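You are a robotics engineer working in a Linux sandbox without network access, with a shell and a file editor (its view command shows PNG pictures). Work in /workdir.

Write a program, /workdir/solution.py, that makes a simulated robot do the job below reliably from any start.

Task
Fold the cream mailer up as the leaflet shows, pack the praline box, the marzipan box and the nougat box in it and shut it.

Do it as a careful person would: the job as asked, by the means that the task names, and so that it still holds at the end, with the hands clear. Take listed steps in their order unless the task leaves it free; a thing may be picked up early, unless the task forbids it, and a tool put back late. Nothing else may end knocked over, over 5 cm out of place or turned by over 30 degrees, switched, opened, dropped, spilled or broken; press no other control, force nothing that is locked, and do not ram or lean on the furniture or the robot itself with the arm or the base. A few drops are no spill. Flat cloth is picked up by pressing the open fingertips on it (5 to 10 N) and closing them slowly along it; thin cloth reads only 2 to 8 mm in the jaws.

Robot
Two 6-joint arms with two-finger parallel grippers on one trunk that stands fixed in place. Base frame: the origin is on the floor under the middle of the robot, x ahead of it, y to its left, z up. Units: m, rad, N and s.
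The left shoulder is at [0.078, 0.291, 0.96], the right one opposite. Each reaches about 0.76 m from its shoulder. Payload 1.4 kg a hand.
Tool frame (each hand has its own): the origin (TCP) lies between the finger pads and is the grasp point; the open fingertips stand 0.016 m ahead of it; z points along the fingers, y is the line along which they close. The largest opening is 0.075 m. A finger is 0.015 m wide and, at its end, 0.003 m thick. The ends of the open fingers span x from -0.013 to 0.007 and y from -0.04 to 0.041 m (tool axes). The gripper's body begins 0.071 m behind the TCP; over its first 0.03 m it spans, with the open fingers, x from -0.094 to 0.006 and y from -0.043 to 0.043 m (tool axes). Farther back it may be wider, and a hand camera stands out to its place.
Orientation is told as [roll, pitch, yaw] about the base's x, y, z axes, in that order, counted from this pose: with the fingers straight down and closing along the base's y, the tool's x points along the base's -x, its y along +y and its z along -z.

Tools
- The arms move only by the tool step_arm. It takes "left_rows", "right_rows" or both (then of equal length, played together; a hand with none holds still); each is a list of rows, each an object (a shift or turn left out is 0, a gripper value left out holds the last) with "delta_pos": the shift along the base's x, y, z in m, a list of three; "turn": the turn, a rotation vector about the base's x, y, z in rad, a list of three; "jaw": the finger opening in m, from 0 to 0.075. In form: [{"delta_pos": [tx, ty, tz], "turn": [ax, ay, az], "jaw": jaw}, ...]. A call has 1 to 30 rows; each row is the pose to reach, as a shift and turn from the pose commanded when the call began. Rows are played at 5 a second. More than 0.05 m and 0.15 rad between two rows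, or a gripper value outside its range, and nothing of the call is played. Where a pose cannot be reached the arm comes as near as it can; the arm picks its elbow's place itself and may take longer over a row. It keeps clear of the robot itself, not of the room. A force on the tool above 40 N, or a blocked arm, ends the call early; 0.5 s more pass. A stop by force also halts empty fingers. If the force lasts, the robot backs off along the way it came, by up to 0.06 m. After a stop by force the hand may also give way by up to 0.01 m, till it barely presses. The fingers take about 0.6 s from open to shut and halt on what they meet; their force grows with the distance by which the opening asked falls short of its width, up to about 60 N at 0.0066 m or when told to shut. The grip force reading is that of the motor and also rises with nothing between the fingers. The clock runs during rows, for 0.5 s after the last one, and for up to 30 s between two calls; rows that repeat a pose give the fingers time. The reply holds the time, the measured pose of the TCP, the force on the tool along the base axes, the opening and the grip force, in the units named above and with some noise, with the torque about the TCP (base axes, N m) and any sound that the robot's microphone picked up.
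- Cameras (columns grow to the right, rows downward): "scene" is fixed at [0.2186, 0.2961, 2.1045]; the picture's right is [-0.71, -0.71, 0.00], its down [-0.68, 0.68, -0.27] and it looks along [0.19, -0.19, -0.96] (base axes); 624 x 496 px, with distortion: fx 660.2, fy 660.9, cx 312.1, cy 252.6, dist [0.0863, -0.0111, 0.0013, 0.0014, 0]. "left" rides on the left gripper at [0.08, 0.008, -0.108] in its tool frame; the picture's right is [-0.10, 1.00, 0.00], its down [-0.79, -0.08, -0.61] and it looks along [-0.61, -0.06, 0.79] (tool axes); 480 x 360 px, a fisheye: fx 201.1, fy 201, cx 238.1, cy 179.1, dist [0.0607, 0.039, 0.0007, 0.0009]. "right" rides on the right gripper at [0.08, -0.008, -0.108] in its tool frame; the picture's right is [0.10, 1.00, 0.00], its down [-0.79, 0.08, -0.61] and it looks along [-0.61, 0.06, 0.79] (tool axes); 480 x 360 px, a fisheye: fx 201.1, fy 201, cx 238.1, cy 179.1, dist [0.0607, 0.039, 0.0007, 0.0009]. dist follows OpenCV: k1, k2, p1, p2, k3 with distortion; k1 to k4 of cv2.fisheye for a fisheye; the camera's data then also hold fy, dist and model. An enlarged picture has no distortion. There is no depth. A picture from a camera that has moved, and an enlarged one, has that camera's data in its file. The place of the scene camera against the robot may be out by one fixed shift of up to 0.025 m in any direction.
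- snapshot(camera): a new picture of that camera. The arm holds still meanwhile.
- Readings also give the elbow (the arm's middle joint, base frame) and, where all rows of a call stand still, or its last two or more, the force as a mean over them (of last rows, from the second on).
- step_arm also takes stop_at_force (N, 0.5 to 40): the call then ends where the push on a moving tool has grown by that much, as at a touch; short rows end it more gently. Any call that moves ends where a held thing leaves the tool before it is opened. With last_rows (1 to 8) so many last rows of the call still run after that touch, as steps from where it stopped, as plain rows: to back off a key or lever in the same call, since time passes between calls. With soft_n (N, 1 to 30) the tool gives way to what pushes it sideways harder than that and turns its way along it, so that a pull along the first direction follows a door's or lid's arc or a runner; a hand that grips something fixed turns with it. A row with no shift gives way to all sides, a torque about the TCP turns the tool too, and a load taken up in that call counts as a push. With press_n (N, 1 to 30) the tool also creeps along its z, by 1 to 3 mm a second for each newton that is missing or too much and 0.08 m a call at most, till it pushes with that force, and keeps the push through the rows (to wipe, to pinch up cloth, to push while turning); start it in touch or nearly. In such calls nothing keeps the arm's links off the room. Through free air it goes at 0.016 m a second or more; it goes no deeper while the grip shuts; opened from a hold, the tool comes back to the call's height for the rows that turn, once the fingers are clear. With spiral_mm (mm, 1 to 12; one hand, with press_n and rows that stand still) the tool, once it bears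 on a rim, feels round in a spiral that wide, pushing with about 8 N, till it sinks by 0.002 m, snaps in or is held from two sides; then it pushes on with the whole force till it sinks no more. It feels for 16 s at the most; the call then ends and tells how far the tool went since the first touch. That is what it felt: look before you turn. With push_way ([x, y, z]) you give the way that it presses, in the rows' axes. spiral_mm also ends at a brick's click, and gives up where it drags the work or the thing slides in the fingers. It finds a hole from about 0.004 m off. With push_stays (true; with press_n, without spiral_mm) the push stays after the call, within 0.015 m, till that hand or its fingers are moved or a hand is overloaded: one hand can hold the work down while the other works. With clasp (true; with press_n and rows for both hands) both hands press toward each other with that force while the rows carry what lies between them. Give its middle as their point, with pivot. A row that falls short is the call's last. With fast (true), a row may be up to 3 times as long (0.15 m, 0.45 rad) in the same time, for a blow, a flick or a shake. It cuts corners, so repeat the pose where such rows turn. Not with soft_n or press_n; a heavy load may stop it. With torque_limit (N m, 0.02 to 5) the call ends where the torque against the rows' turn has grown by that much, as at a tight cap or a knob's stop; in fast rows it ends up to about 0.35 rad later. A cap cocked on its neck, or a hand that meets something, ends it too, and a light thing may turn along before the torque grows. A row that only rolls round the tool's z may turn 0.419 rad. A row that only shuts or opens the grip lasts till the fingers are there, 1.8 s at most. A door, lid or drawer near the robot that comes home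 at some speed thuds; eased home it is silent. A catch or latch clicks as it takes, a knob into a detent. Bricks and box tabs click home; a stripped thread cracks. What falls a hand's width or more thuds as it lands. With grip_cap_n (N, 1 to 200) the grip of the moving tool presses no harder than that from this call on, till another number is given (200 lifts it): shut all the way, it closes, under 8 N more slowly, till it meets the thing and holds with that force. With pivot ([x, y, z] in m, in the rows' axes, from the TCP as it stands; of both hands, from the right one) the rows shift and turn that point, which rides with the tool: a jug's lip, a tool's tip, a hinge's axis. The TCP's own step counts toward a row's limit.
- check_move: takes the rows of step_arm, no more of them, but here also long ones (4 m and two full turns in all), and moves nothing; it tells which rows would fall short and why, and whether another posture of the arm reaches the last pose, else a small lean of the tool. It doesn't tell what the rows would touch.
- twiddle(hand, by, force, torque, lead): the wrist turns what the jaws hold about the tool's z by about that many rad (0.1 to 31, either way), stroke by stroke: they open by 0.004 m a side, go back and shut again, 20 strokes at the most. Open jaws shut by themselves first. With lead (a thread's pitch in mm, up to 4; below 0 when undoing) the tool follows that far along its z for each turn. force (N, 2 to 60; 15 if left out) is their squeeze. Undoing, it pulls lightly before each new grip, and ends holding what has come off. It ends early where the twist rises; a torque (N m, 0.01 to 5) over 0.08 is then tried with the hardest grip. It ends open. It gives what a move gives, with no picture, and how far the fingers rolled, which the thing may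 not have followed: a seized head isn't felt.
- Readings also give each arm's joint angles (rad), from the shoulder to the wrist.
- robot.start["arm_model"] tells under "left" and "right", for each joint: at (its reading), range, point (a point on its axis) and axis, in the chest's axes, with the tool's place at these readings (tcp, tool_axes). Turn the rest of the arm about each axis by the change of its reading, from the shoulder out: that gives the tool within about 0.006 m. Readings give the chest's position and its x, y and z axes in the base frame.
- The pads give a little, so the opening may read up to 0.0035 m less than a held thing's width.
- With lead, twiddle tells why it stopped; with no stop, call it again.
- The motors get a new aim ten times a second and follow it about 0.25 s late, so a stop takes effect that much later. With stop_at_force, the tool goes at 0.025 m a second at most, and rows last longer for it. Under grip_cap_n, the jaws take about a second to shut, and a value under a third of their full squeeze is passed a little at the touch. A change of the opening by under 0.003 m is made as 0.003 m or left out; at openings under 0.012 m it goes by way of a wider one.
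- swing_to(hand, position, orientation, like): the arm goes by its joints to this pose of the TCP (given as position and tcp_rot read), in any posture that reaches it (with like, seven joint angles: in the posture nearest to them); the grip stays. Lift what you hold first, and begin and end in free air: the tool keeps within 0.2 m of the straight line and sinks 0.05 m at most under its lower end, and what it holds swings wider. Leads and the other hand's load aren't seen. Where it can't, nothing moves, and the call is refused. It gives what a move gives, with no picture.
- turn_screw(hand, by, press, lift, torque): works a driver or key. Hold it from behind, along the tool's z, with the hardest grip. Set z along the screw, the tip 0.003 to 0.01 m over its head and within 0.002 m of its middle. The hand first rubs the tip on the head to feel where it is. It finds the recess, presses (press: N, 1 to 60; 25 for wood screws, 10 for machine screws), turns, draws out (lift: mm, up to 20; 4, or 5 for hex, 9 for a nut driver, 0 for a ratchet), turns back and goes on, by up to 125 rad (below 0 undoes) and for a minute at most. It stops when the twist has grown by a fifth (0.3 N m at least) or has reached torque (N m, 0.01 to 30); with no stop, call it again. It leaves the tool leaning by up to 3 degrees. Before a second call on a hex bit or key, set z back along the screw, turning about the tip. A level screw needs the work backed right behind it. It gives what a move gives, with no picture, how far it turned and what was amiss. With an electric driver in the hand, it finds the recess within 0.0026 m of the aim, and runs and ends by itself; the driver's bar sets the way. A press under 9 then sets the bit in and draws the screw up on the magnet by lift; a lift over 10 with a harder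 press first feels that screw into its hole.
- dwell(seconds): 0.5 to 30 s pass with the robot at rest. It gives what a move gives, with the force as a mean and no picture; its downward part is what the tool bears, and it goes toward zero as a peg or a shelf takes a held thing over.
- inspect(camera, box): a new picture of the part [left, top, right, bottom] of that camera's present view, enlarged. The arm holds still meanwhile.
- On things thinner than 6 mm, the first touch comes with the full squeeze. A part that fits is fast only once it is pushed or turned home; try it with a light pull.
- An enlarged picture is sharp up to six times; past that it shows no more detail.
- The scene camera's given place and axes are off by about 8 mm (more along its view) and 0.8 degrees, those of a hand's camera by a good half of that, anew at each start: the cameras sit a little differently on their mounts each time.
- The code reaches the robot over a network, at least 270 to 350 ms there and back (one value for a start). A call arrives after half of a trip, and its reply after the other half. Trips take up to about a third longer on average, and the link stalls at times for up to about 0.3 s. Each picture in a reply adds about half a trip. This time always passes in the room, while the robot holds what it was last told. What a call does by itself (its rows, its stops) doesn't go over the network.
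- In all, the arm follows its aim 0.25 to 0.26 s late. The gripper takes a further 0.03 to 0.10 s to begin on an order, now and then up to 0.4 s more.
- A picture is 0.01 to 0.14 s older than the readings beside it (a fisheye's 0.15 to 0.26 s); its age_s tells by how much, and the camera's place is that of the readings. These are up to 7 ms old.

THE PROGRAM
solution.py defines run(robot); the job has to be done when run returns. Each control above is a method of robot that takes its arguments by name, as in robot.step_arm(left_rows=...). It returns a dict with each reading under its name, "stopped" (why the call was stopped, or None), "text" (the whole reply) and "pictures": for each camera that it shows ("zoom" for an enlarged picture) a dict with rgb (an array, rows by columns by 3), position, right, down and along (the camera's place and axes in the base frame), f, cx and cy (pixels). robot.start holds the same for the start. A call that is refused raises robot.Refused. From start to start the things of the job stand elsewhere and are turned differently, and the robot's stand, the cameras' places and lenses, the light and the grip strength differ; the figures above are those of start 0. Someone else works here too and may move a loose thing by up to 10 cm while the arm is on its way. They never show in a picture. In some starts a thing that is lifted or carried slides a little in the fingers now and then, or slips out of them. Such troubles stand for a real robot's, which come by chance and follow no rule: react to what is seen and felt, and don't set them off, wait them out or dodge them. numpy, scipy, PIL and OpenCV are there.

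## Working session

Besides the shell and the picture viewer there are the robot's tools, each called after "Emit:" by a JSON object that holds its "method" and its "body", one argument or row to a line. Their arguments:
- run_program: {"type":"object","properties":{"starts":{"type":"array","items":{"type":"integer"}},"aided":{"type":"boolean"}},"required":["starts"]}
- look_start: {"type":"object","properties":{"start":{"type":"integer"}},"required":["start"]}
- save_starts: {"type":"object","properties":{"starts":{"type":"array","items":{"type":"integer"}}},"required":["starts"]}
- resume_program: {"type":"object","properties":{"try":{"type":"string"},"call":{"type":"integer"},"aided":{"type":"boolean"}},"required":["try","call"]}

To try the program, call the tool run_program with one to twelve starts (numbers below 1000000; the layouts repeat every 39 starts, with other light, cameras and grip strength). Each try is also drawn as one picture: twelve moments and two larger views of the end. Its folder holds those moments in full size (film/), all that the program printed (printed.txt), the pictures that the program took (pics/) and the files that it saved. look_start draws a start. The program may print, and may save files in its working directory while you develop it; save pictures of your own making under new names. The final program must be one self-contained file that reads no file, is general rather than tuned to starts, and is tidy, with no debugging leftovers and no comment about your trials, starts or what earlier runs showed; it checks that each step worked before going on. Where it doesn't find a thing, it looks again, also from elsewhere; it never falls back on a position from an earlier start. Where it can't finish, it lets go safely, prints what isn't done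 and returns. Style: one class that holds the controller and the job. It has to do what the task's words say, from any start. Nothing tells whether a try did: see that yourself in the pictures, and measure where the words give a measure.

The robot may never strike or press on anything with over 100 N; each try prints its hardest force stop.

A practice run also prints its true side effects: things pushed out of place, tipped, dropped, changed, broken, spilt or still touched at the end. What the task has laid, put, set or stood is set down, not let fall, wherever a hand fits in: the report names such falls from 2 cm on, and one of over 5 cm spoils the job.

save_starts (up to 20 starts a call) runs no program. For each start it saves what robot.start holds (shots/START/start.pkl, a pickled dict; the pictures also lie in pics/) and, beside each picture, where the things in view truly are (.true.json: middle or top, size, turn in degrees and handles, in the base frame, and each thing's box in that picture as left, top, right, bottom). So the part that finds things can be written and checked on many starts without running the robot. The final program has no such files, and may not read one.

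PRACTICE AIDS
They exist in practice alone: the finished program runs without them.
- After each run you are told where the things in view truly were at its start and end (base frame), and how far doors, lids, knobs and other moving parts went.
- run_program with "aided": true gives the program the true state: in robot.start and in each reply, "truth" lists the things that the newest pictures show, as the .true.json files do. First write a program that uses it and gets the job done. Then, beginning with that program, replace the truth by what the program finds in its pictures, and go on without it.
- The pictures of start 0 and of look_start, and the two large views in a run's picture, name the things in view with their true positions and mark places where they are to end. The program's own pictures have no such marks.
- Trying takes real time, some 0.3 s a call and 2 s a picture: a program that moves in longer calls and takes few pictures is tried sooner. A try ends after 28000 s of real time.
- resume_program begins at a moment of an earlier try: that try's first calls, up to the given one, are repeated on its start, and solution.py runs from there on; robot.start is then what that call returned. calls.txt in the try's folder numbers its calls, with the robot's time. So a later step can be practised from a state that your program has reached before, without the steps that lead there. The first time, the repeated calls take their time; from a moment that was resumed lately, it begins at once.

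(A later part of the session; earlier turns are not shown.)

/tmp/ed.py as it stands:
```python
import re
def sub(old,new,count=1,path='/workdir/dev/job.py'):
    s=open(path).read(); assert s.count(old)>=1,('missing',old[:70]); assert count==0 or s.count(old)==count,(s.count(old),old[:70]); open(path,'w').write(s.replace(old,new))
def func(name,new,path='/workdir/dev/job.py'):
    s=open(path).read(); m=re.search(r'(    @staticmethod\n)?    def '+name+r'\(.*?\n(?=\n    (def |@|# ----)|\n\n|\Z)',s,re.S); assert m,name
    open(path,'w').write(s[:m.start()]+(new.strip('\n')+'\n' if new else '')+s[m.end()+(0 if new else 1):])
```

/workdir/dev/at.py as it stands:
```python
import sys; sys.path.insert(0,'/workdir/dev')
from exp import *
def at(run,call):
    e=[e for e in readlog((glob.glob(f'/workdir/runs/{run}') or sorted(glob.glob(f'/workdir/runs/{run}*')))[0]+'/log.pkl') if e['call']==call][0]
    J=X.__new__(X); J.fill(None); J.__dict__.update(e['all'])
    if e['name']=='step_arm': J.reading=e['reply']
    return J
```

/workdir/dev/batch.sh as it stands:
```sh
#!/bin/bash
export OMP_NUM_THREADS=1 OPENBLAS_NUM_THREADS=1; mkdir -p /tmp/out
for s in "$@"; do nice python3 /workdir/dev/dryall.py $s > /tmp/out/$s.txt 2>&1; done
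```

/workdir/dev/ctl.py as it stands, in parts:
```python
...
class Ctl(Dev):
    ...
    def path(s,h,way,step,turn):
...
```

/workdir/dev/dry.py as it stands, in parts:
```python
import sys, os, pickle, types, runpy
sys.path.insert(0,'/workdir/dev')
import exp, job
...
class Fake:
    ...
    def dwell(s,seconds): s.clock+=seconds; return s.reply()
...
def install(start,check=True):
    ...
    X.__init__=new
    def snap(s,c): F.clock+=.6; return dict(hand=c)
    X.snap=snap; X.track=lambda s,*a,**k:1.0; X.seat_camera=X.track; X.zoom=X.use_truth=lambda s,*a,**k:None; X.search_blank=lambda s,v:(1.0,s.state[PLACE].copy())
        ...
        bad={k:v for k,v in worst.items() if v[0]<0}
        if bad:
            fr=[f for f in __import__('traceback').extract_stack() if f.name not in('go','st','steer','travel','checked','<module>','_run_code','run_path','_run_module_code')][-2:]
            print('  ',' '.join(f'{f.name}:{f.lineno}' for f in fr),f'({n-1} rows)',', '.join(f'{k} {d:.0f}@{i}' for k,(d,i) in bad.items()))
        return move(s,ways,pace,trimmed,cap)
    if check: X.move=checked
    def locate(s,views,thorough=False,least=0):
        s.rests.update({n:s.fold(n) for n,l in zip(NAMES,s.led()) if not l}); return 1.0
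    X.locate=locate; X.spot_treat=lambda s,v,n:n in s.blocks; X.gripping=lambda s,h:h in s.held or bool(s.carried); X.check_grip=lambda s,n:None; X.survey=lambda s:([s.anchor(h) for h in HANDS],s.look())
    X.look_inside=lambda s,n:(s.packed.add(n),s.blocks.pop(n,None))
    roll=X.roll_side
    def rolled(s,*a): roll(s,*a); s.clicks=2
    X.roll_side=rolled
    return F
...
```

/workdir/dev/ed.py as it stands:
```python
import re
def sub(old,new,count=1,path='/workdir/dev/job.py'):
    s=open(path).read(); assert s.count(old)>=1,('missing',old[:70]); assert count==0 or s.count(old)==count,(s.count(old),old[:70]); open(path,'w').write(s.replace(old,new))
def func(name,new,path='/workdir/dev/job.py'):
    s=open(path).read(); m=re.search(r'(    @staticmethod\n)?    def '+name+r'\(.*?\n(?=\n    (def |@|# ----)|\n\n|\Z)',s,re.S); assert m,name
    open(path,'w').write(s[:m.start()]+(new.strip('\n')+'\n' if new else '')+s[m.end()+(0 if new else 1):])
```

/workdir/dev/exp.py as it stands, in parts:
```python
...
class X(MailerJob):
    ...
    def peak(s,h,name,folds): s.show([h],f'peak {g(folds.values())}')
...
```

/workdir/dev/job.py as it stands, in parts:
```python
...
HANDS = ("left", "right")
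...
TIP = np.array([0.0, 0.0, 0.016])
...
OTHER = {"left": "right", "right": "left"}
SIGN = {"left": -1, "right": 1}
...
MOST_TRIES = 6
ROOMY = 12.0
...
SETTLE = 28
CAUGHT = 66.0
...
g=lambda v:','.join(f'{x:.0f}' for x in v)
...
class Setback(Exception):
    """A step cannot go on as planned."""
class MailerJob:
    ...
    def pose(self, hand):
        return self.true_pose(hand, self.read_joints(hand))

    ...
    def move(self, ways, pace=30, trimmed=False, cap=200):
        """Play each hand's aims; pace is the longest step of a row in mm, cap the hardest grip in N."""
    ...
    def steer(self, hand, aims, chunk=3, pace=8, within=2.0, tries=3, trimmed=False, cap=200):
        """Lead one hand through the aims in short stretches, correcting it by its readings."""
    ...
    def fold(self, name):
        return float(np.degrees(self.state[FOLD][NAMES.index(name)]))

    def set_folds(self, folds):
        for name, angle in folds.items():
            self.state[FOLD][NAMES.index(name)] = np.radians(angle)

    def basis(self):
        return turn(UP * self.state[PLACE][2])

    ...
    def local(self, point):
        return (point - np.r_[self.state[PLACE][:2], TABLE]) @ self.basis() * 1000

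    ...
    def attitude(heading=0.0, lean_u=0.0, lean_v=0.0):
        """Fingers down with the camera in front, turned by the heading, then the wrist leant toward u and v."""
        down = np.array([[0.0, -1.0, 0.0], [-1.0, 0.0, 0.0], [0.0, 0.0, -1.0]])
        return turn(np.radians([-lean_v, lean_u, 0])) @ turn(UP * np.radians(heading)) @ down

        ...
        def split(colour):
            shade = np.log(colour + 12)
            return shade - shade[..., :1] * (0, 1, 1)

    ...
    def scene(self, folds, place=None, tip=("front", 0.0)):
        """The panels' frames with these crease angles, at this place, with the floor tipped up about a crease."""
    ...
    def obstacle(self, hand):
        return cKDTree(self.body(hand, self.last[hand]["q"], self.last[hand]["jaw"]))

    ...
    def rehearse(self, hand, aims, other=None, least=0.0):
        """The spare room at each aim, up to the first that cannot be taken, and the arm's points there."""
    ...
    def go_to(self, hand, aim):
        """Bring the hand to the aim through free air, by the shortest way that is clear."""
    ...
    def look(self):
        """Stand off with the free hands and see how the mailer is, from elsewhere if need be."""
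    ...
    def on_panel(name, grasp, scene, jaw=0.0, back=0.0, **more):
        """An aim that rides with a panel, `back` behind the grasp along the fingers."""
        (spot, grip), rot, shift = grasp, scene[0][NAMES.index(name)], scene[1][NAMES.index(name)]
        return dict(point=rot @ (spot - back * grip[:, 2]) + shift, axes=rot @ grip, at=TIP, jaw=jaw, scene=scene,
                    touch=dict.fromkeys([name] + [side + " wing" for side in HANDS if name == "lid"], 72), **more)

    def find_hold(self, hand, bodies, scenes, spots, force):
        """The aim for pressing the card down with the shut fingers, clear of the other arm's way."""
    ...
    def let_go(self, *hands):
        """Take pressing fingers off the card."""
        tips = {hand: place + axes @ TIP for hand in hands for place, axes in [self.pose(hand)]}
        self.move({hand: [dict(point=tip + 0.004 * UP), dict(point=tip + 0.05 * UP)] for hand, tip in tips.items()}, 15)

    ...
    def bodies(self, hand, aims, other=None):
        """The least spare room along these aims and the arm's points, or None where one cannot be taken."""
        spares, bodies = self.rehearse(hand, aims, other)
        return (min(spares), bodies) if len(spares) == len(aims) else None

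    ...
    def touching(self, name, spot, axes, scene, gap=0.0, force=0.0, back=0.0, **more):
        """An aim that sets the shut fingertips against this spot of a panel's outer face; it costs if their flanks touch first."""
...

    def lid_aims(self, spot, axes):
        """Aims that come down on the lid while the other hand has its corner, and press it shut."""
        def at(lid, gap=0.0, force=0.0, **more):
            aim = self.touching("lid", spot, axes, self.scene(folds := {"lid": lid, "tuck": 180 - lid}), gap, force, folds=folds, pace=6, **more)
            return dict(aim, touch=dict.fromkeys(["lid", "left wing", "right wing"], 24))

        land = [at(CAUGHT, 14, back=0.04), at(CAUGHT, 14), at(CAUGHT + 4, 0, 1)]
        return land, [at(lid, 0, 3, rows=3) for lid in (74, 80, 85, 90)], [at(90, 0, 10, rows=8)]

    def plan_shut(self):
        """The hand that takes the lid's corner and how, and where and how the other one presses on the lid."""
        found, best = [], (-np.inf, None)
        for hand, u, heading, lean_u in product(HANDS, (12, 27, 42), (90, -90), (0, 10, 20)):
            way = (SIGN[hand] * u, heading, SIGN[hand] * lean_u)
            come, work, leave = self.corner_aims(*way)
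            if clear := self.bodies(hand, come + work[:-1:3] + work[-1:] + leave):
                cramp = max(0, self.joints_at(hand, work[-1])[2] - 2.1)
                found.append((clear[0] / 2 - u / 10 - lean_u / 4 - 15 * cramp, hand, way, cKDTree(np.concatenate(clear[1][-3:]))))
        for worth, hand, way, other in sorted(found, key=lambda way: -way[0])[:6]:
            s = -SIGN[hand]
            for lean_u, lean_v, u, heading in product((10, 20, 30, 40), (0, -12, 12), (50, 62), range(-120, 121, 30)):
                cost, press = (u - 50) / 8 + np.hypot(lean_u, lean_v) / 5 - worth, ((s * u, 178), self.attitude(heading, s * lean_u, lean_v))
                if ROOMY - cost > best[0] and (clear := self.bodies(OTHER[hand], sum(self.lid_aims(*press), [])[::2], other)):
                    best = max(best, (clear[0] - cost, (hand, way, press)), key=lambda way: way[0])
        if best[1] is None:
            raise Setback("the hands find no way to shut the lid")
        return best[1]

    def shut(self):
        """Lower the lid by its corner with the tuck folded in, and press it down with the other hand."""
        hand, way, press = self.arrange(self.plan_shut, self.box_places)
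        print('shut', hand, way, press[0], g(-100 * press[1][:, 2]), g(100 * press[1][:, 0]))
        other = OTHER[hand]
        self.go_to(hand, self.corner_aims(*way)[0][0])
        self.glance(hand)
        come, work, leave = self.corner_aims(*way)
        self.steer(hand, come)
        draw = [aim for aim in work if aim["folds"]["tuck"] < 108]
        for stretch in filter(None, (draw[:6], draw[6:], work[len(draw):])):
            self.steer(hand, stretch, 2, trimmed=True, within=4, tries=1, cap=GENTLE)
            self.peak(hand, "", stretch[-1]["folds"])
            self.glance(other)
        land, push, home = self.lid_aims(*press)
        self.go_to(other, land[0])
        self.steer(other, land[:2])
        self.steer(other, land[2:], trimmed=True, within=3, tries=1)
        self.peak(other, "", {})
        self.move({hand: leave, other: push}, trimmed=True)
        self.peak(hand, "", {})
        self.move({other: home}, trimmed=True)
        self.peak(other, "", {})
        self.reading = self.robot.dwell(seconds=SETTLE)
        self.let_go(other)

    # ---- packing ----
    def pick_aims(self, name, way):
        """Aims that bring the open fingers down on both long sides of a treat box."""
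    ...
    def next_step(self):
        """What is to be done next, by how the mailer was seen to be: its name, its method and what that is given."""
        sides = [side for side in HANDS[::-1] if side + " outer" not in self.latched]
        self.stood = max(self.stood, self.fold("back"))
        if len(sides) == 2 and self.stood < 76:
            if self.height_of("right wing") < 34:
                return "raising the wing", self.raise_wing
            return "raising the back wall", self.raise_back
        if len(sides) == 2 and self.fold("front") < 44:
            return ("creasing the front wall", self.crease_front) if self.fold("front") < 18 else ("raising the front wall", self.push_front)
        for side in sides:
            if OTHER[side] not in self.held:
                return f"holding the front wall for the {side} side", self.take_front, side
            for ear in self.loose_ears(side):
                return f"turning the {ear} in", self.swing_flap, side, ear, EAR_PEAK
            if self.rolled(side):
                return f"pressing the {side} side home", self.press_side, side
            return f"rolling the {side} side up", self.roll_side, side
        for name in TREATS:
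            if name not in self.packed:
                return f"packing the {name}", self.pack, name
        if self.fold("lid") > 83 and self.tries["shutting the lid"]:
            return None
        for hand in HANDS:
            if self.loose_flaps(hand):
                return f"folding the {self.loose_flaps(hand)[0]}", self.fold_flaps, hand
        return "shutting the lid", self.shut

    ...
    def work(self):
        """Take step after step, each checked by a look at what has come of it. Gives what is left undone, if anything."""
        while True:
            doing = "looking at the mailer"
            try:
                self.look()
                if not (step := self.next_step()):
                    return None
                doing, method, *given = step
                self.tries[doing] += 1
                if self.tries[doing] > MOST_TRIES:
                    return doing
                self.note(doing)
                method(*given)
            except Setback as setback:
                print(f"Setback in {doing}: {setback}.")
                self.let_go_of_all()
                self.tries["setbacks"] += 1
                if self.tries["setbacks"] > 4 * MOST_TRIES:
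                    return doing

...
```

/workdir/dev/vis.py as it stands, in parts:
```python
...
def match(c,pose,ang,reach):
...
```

```bash
cd /workdir; export OMP_NUM_THREADS=1; python3 - <<'EOF'
import sys; sys.path.insert(0,'/workdir/dev')
from ed import *
func("lid_aims",'''
    def lid_aims(self, spot, axes, first):
        """Aims that come down on the lid where it stands at this first angle, and press it shut."""
        def at(lid, gap=0.0, force=0.0, **more):
            aim = self.touching("lid", spot, axes, self.scene(folds := {"lid": lid, "tuck": 180 - lid}), gap, force, folds=folds, pace=6, **more)
            return dict(aim, touch=dict.fromkeys(["lid", "left wing", "right wing"], 24))

        land = [at(first, 14, back=0.04), at(first, 14), at(first + 4, 0, 1)]
        return land, [at(lid, 0, 3, rows=3) for lid in np.linspace(first, 90, 5)[1:]], [at(90, 0, 10, rows=8)]

    def plan_press(self, hand, first, other, least=-np.inf):
        """Where and how this hand presses on the lid, and what that way is worth; None if none is worth more than the least."""
        s, best = SIGN[hand], (least, None)
        for lean_u, lean_v, u, heading in product((10, 20, 30, 40), (0, -12, 12), (50, 62), range(-120, 121, 30)):
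            cost, press = (u - 50) / 8 + np.hypot(lean_u, lean_v) / 5, ((s * u, 178), self.attitude(heading, s * lean_u, lean_v), first)
            if ROOMY - cost > best[0] and (clear := self.bodies(hand, sum(self.lid_aims(*press), [])[::2], other)):
                best = max(best, (clear[0] - cost, press), key=lambda way: way[0])
        return best
''')
sub("""            s = -SIGN[hand]
            for lean_u, lean_v, u, heading in product((10, 20, 30, 40), (0, -12, 12), (50, 62), range(-120, 121, 30)):
                cost, press = (u - 50) / 8 + np.hypot(lean_u, lean_v) / 5 - worth, ((s * u, 178), self.attitude(heading, s * lean_u, lean_v))
                if ROOMY - cost > best[0] and (clear := self.bodies(OTHER[hand], sum(self.lid_aims(*press), [])[::2], other)):
                    best = max(best, (clear[0] - cost, (hand, way, press)), key=lambda way: way[0])
""","""            more, press = self.plan_press(OTHER[hand], CAUGHT, other, best[0] - worth)
            if press:
                best = (worth + more, (hand, way, press))
""")
sub("""        self.move({other: home}, trimmed=True)
        self.peak(other, "", {})
        self.reading = self.robot.dwell(seconds=SETTLE)
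        self.let_go(other)
""","""        self.hold_shut(other, home)

    def hold_shut(self, hand, home):
        \"\"\"Bear on the lid till its crease has settled, and note by the finger's height how far it has gone down.\"\"\"
        self.move({hand: home}, trimmed=True)
        self.peak(hand, "", {})
        self.reading = self.robot.dwell(seconds=SETTLE)
        place, axes = self.pose(hand)
        self.set_folds({"lid": 90 - max(0, np.degrees((place + axes @ TIP - home[-1]["point"])[2] / 0.06))})
        self.let_go(hand)

    def press_lid(self):
        \"\"\"Press down a lid that stands ajar with its tuck in the box.\"\"\"
        ways = [(*self.plan_press(hand, self.fold("lid"), self.obstacle(OTHER[hand])), hand) for hand in HANDS]
        _, press, hand = max(ways, key=lambda way: way[0])
        if not press:
            raise Setback("the hands cannot get at the lid")
        land, push, home = self.lid_aims(*press)
        self.go_to(hand, land[0])
        self.steer(hand, land[:2])
        self.move({hand: land[2:] + push}, trimmed=True)
        self.hold_shut(hand, [dict(aim, load=1.5 * aim["load"]) for aim in home])
""")
sub("""        if self.fold("lid") > 83 and self.tries["shutting the lid"]:
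            return None
""","""        if self.fold("lid") > CAUGHT - 2 and self.tries["shutting the lid"]:
            return ("pressing the lid shut", self.press_lid) if self.fold("lid") < 86 else None
""")
sub("""        while True:
            doing = "looking at the mailer"
            try:
                self.look()
""","""        blind = 0
        while True:
            doing, blind = "looking at the mailer", blind + 1
            try:
                self.look()
                blind = 0
""")
sub("""if self.tries["setbacks"] > 4 * MOST_TRIES:""","""if self.tries["setbacks"] > 4 * MOST_TRIES or blind > 2:""")
sub("X.spot_treat=lambda s,v,n:n in s.blocks;","X.spot_treats=lambda s,v:list(s.blocks); X.feel_under=lambda s,n,w,e:s.steer('right',s.pick_aims(n,w)[1:]);",path='/workdir/dev/dry.py')
sub("return dict(hand=c)","return dict(hand=c,place=np.zeros(3))",path='/workdir/dev/dry.py')
EOF
(dev/batch.sh 0 33 19 9 &  dev/batch.sh 12 37 24 2; wait); for s in 0 33 19 9 12 37 24 2; do echo "-- $s"; grep "^back\|^crease\|box (\|Setback\|LEFT\|Error\|tight" /tmp/out/$s.txt | cut -c1-130; done
```

```text
Still running in the background as job /tmp/bash_jobs.1000/56189e0b2374 (pid 18232).
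```

```bash
cd /workdir; for s in 0 33 19 9 12 37 24 2; do echo "-- $s"; grep "^back\|^crease\|box (\|Setback\|LEFT\|Error\|tight" /tmp/out/$s.txt | cut -c1-130; done; ps aux | grep dryall | head -3
```

```text
-- 0
back 162.0 [114.5 159.    0. ] [-0.9 -0.4  0. ] [-30. -34.   4.]
Setback in raising the back wall: the hands find no place where they can work on the mailer.
crease [420. 200. -82.] 67.5 [-40. -82.   4.] [-52.  -47.2  71.2]
praline box (180, 27, 0, 0) (9, 27)
marzipan box (180, 27, 0, 0) (0, 27)
nougat box (192, 27, 0, 0) (-12, 27)
LEFT: None sim 1069 cpu 234
-- 33
back 162.0 [113.6 171.3   0. ] [-1.  -0.3  0. ] [ -0. -42.   4.]
Setback in raising the back wall: the hands find no place where they can work on the mailer.
crease [420. 160. -92.] 67.5 [-40. -82.   4.] [-19.9 -49.6  84.5]
praline box (0, 27, 0, 0) (9, 27)
marzipan box (0, 27, 0, 0) (0, 27)
nougat box (0, 27, 0, 0) (-12, 27)
LEFT: None sim 1083 cpu 87
-- 19
back 162.0 [114.5 159.    0. ] [-0.9 -0.4  0. ] [-30. -34.   4.]
Setback in raising the back wall: the hands find no place where they can work on the mailer.
crease [420. 240. -92.] 67.5 [-40. -82.   4.] [-19.9 -49.6  84.5]
praline box (180, 27, 0, 0) (9, 27)
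marzipan box (180, 27, 0, 0) (0, 27)
nougat box (180, 27, 0, 0) (-12, 27)
-- 9
back 162.0 [113.6 171.3   0. ] [-1.  -0.3  0. ] [ -0. -42.   4.]
crease [420. 240. -92.] 75.0 [-40. -82.   4.] [-37.3 -48.6  79. ]
praline box (180, 27, 0, 0) 15
marzipan box (180, 27, 0, 0) -15
nougat box (180, 20, 0, 0) 0
LEFT: None sim 981 cpu 72
-- 12
back 162.0 [106.1 140.9   0. ] [-0.9 -0.5  0. ] [-30. -34.   4.]
Setback in raising the back wall: the hands find no place where they can work on the mailer.
crease [420. 240. -92.] 67.5 [-40. -82.   4.] [-19.9 -49.6  84.5]
praline box (0, 34, 0, 0) (9, 34)
marzipan box (0, 27, 0, 0) (0, 27)
nougat box (0, 27, 0, 0) (-12, 27)
LEFT: None sim 1006 cpu 291
-- 37
back 162.0 [114.5 159.    0. ] [-0.9 -0.4  0. ] [-30. -42.   4.]
Setback in raising the back wall: the hands find no place where they can work on the mailer.
crease [420. 240. -92.] 67.5 [-40. -82.   4.] [-19.9 -49.6  84.5]
praline box (0, 27, 0, 0) (9, 27)
marzipan box (0, 27, 0, 0) (0, 27)
nougat box (0, 27, 0, 0) (-12, 27)
LEFT: None sim 1009 cpu 256
-- 24
-- 2
back 162.0 [113.1 184.8   0. ] [-1.  -0.3  0. ] [-30. -42.   4.]
crease [420. 280. -92.] 75.0 [-65. -82.   4.] [-19.9 -49.6  84.5]
Setback in holding the front wall for the right side: the hands find no place where they can work on the mailer.
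LEFT: holding the front wall for the right side sim 368 cpu 180
agent    18279  0.0  0.0   4320  2692 ?        S    00:54   0:00 grep dryall
```

```bash
cd /workdir; kill -- -$(cat /tmp/bash_jobs.1000/56189e0b2374/pid); export OMP_NUM_THREADS=1; cat > /tmp/c.py <<'EOF'
import sys; sys.path.insert(0,'/workdir/dev')
from at import *
import re
for s in sys.argv[1:]:
    out=open(f'/workdir/runs/068_start{s}/out.txt').read().split('\n'); i=[k for k,l in enumerate(out) if l.startswith('crease')][0]
    c=int(re.match(r'#(\d+)',[l for l in out[:i] if ' fit' in l][-1])[1]); J=at(f'068_start{s}',c+1); J.last['left']=J.last['left']
    print(s,out[i][:75],'|',[re.sub(r' (RBE|LBE)\S+','',l.split('|')[-1] if '|' in l else l)[-48:] for l in out[i+1:i+3]])
    grasp=J.held['right'][1]; angles=np.linspace(0,75,11)
    aims=[J.on_panel("right wing",grasp,J.scene({"front":a},tip=("front",a)),0.003) for a in angles]; B=J.rehearse('right',aims)[1]; o=f'   n={len(B)}'
    for n,off in ((11,0),(11,5),(10,0),(10,5),(10,10),(9,10)):
        if n>len(B): continue
        sc=[a['scene'] for a in aims[:n][::3]+aims[4:n]]+[J.scene({"front":angles[n-1],"lid":J.fold('lid')+off},tip=("front",angles[n-1]))]; t=time.process_time()
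        try:
            h=J.find_hold('left',B[:n],sc,[(u,v) for u in(-40,-65,-15) for v in(-72,-82)],16); sp=min(J.rehearse('left',[dict(h,scene=x) for x in sc[-3:]])[0])
            o+=f" | {angles[n-1]:.0f}+{off}: {sp:.0f} {g(J.local(h['point'])[:2])} {g(-100*h['axes'][:,2]@J.basis())}"
        except Setback: o+=f' | {angles[n-1]:.0f}+{off}: none'
    print(o,f'{time.process_time()-t:.1f}s')
EOF
python3 /tmp/c.py 0 33 37 > /tmp/c1.txt & python3 /tmp/c.py 5 19 28; wait; cat /tmp/c1.txt
```

```text
5 crease [420. 200. -92.] 75.0 [-40. -82.   4.] [-37.3 -48.6  79. ] | [' 376,192,-96 tilt63 BW=97 L=-25 FW=63 RLW=-4', ' fit90 411,190,-87 e1,6,1 BW90+1? L-29-1 FW25-2?']
   n=11 | 75+0: 0 -40,-82 -37,-49,79 | 75+5: none | 68+0: 6 -65,-82 -37,-49,79 | 68+5: 6 -65,-82 -37,-49,79 | 68+10: 2 -65,-72 -20,-50,85 | 60+10: 3 -40,-82 -20,-34,92 0.7s
19 crease [420. 200. -92.] 75.0 [-65. -82.   4.] [-37.3 -48.6  79. ] | [' 379,183,-98 tilt58 FW=57 BW=100 L=-23 RLW=-6', '14,184,-83 e-8,5,1 FW19-1? BW90+1? L-30-1 RLW5-7']
   n=11 | 75+0: 0 -65,-82 -37,-49,79 | 75+5: 0 -65,-82 -37,-49,79 | 68+0: 6 -65,-82 -37,-49,79 | 68+5: 0 -40,-72 -37,-49,79 | 68+10: 0 -40,-72 -37,-49,79 | 60+10: 2 -40,-72 -38,-33,86 0.7s
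28 crease [420. 200. -92.] 75.0 [-40. -82.   4.] [-37.3 -48.6  79. ] | [' 368,195,-96 tilt65 BW=93 RLW=-4 FW=65 L=-24', ' fit89 406,193,-88 e6,4,1 BW88+0? FW25-1? L-28-1']
   n=11 | 75+0: 0 -40,-82 -37,-49,79 | 75+5: 0 -40,-82 -37,-49,79 | 68+0: 3 -40,-72 -20,-50,85 | 68+5: 3 -40,-72 -20,-50,85 | 68+10: 3 -40,-72 -20,-50,85 | 60+10: 4 -65,-72 -20,-34,92 0.9s
0 crease [420. 200. -92.] 75.0 [-65. -72.   4.] [-19.9 -49.6  84.5] | [' 386,196,-97 tilt60 FW=60 BW=98 L=-24 RLW=-5', 'it95 423,198,-88 e-10,1,0 FW24-1? BW90+0? L-30-1']
   n=11 | 75+0: 0 -65,-72 -20,-50,85 | 75+5: none | 68+0: 1 -40,-72 0,-50,87 | 68+5: 4 -65,-72 -20,-50,85 | 68+10: 0 -40,-72 -37,-49,79 | 60+10: 2 -40,-72 -38,-33,86 0.7s
33 crease [420. 200. -92.] 75.0 [-40. -82.   4.] [-37.3 -48.6  79. ] | [' 372,197,-94 tilt68 BW=88 FW=68 L=-21 RLW=-3', 'fit90 409,197,-90 e-2,4,0 BW82+1? FW28-1? L-22-2']
   n=11 | 75+0: 0 -40,-82 -37,-49,79 | 75+5: 0 -40,-82 -37,-49,79 | 68+0: 5 -40,-82 -37,-49,79 | 68+5: 5 -40,-82 -37,-49,79 | 68+10: 5 -40,-82 -37,-49,79 | 60+10: 6 -15,-82 0,-50,87 0.8s
37 crease [420. 200. -92.] 75.0 [-65. -82.   4.] [ 19.9 -49.6  84.5] | [' 371,189,-96 tilt53 FW=52 BW=71 L=10 RLW=4', 'fit94 394,204,-87 e9,-7,-1 FW20-2? BW78+2? L-8-4']
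   n=11 | 75+0: 1 -65,-72 -20,-50,85 | 75+5: 0 -65,-82 -37,-49,79 | 68+0: 6 -65,-82 -37,-49,79 | 68+5: 6 -65,-82 -37,-49,79 | 68+10: 6 -65,-82 -37,-49,79 | 60+10: 5 -65,-72 -20,-34,92 0.7s
```

```bash
cd /workdir; grep -n "def " dev/job.py | wc -l; ps aux | grep python | head
```

```text
217
agent    18325  0.0  0.0   4320  2640 ?        S    00:55   0:00 grep python
```

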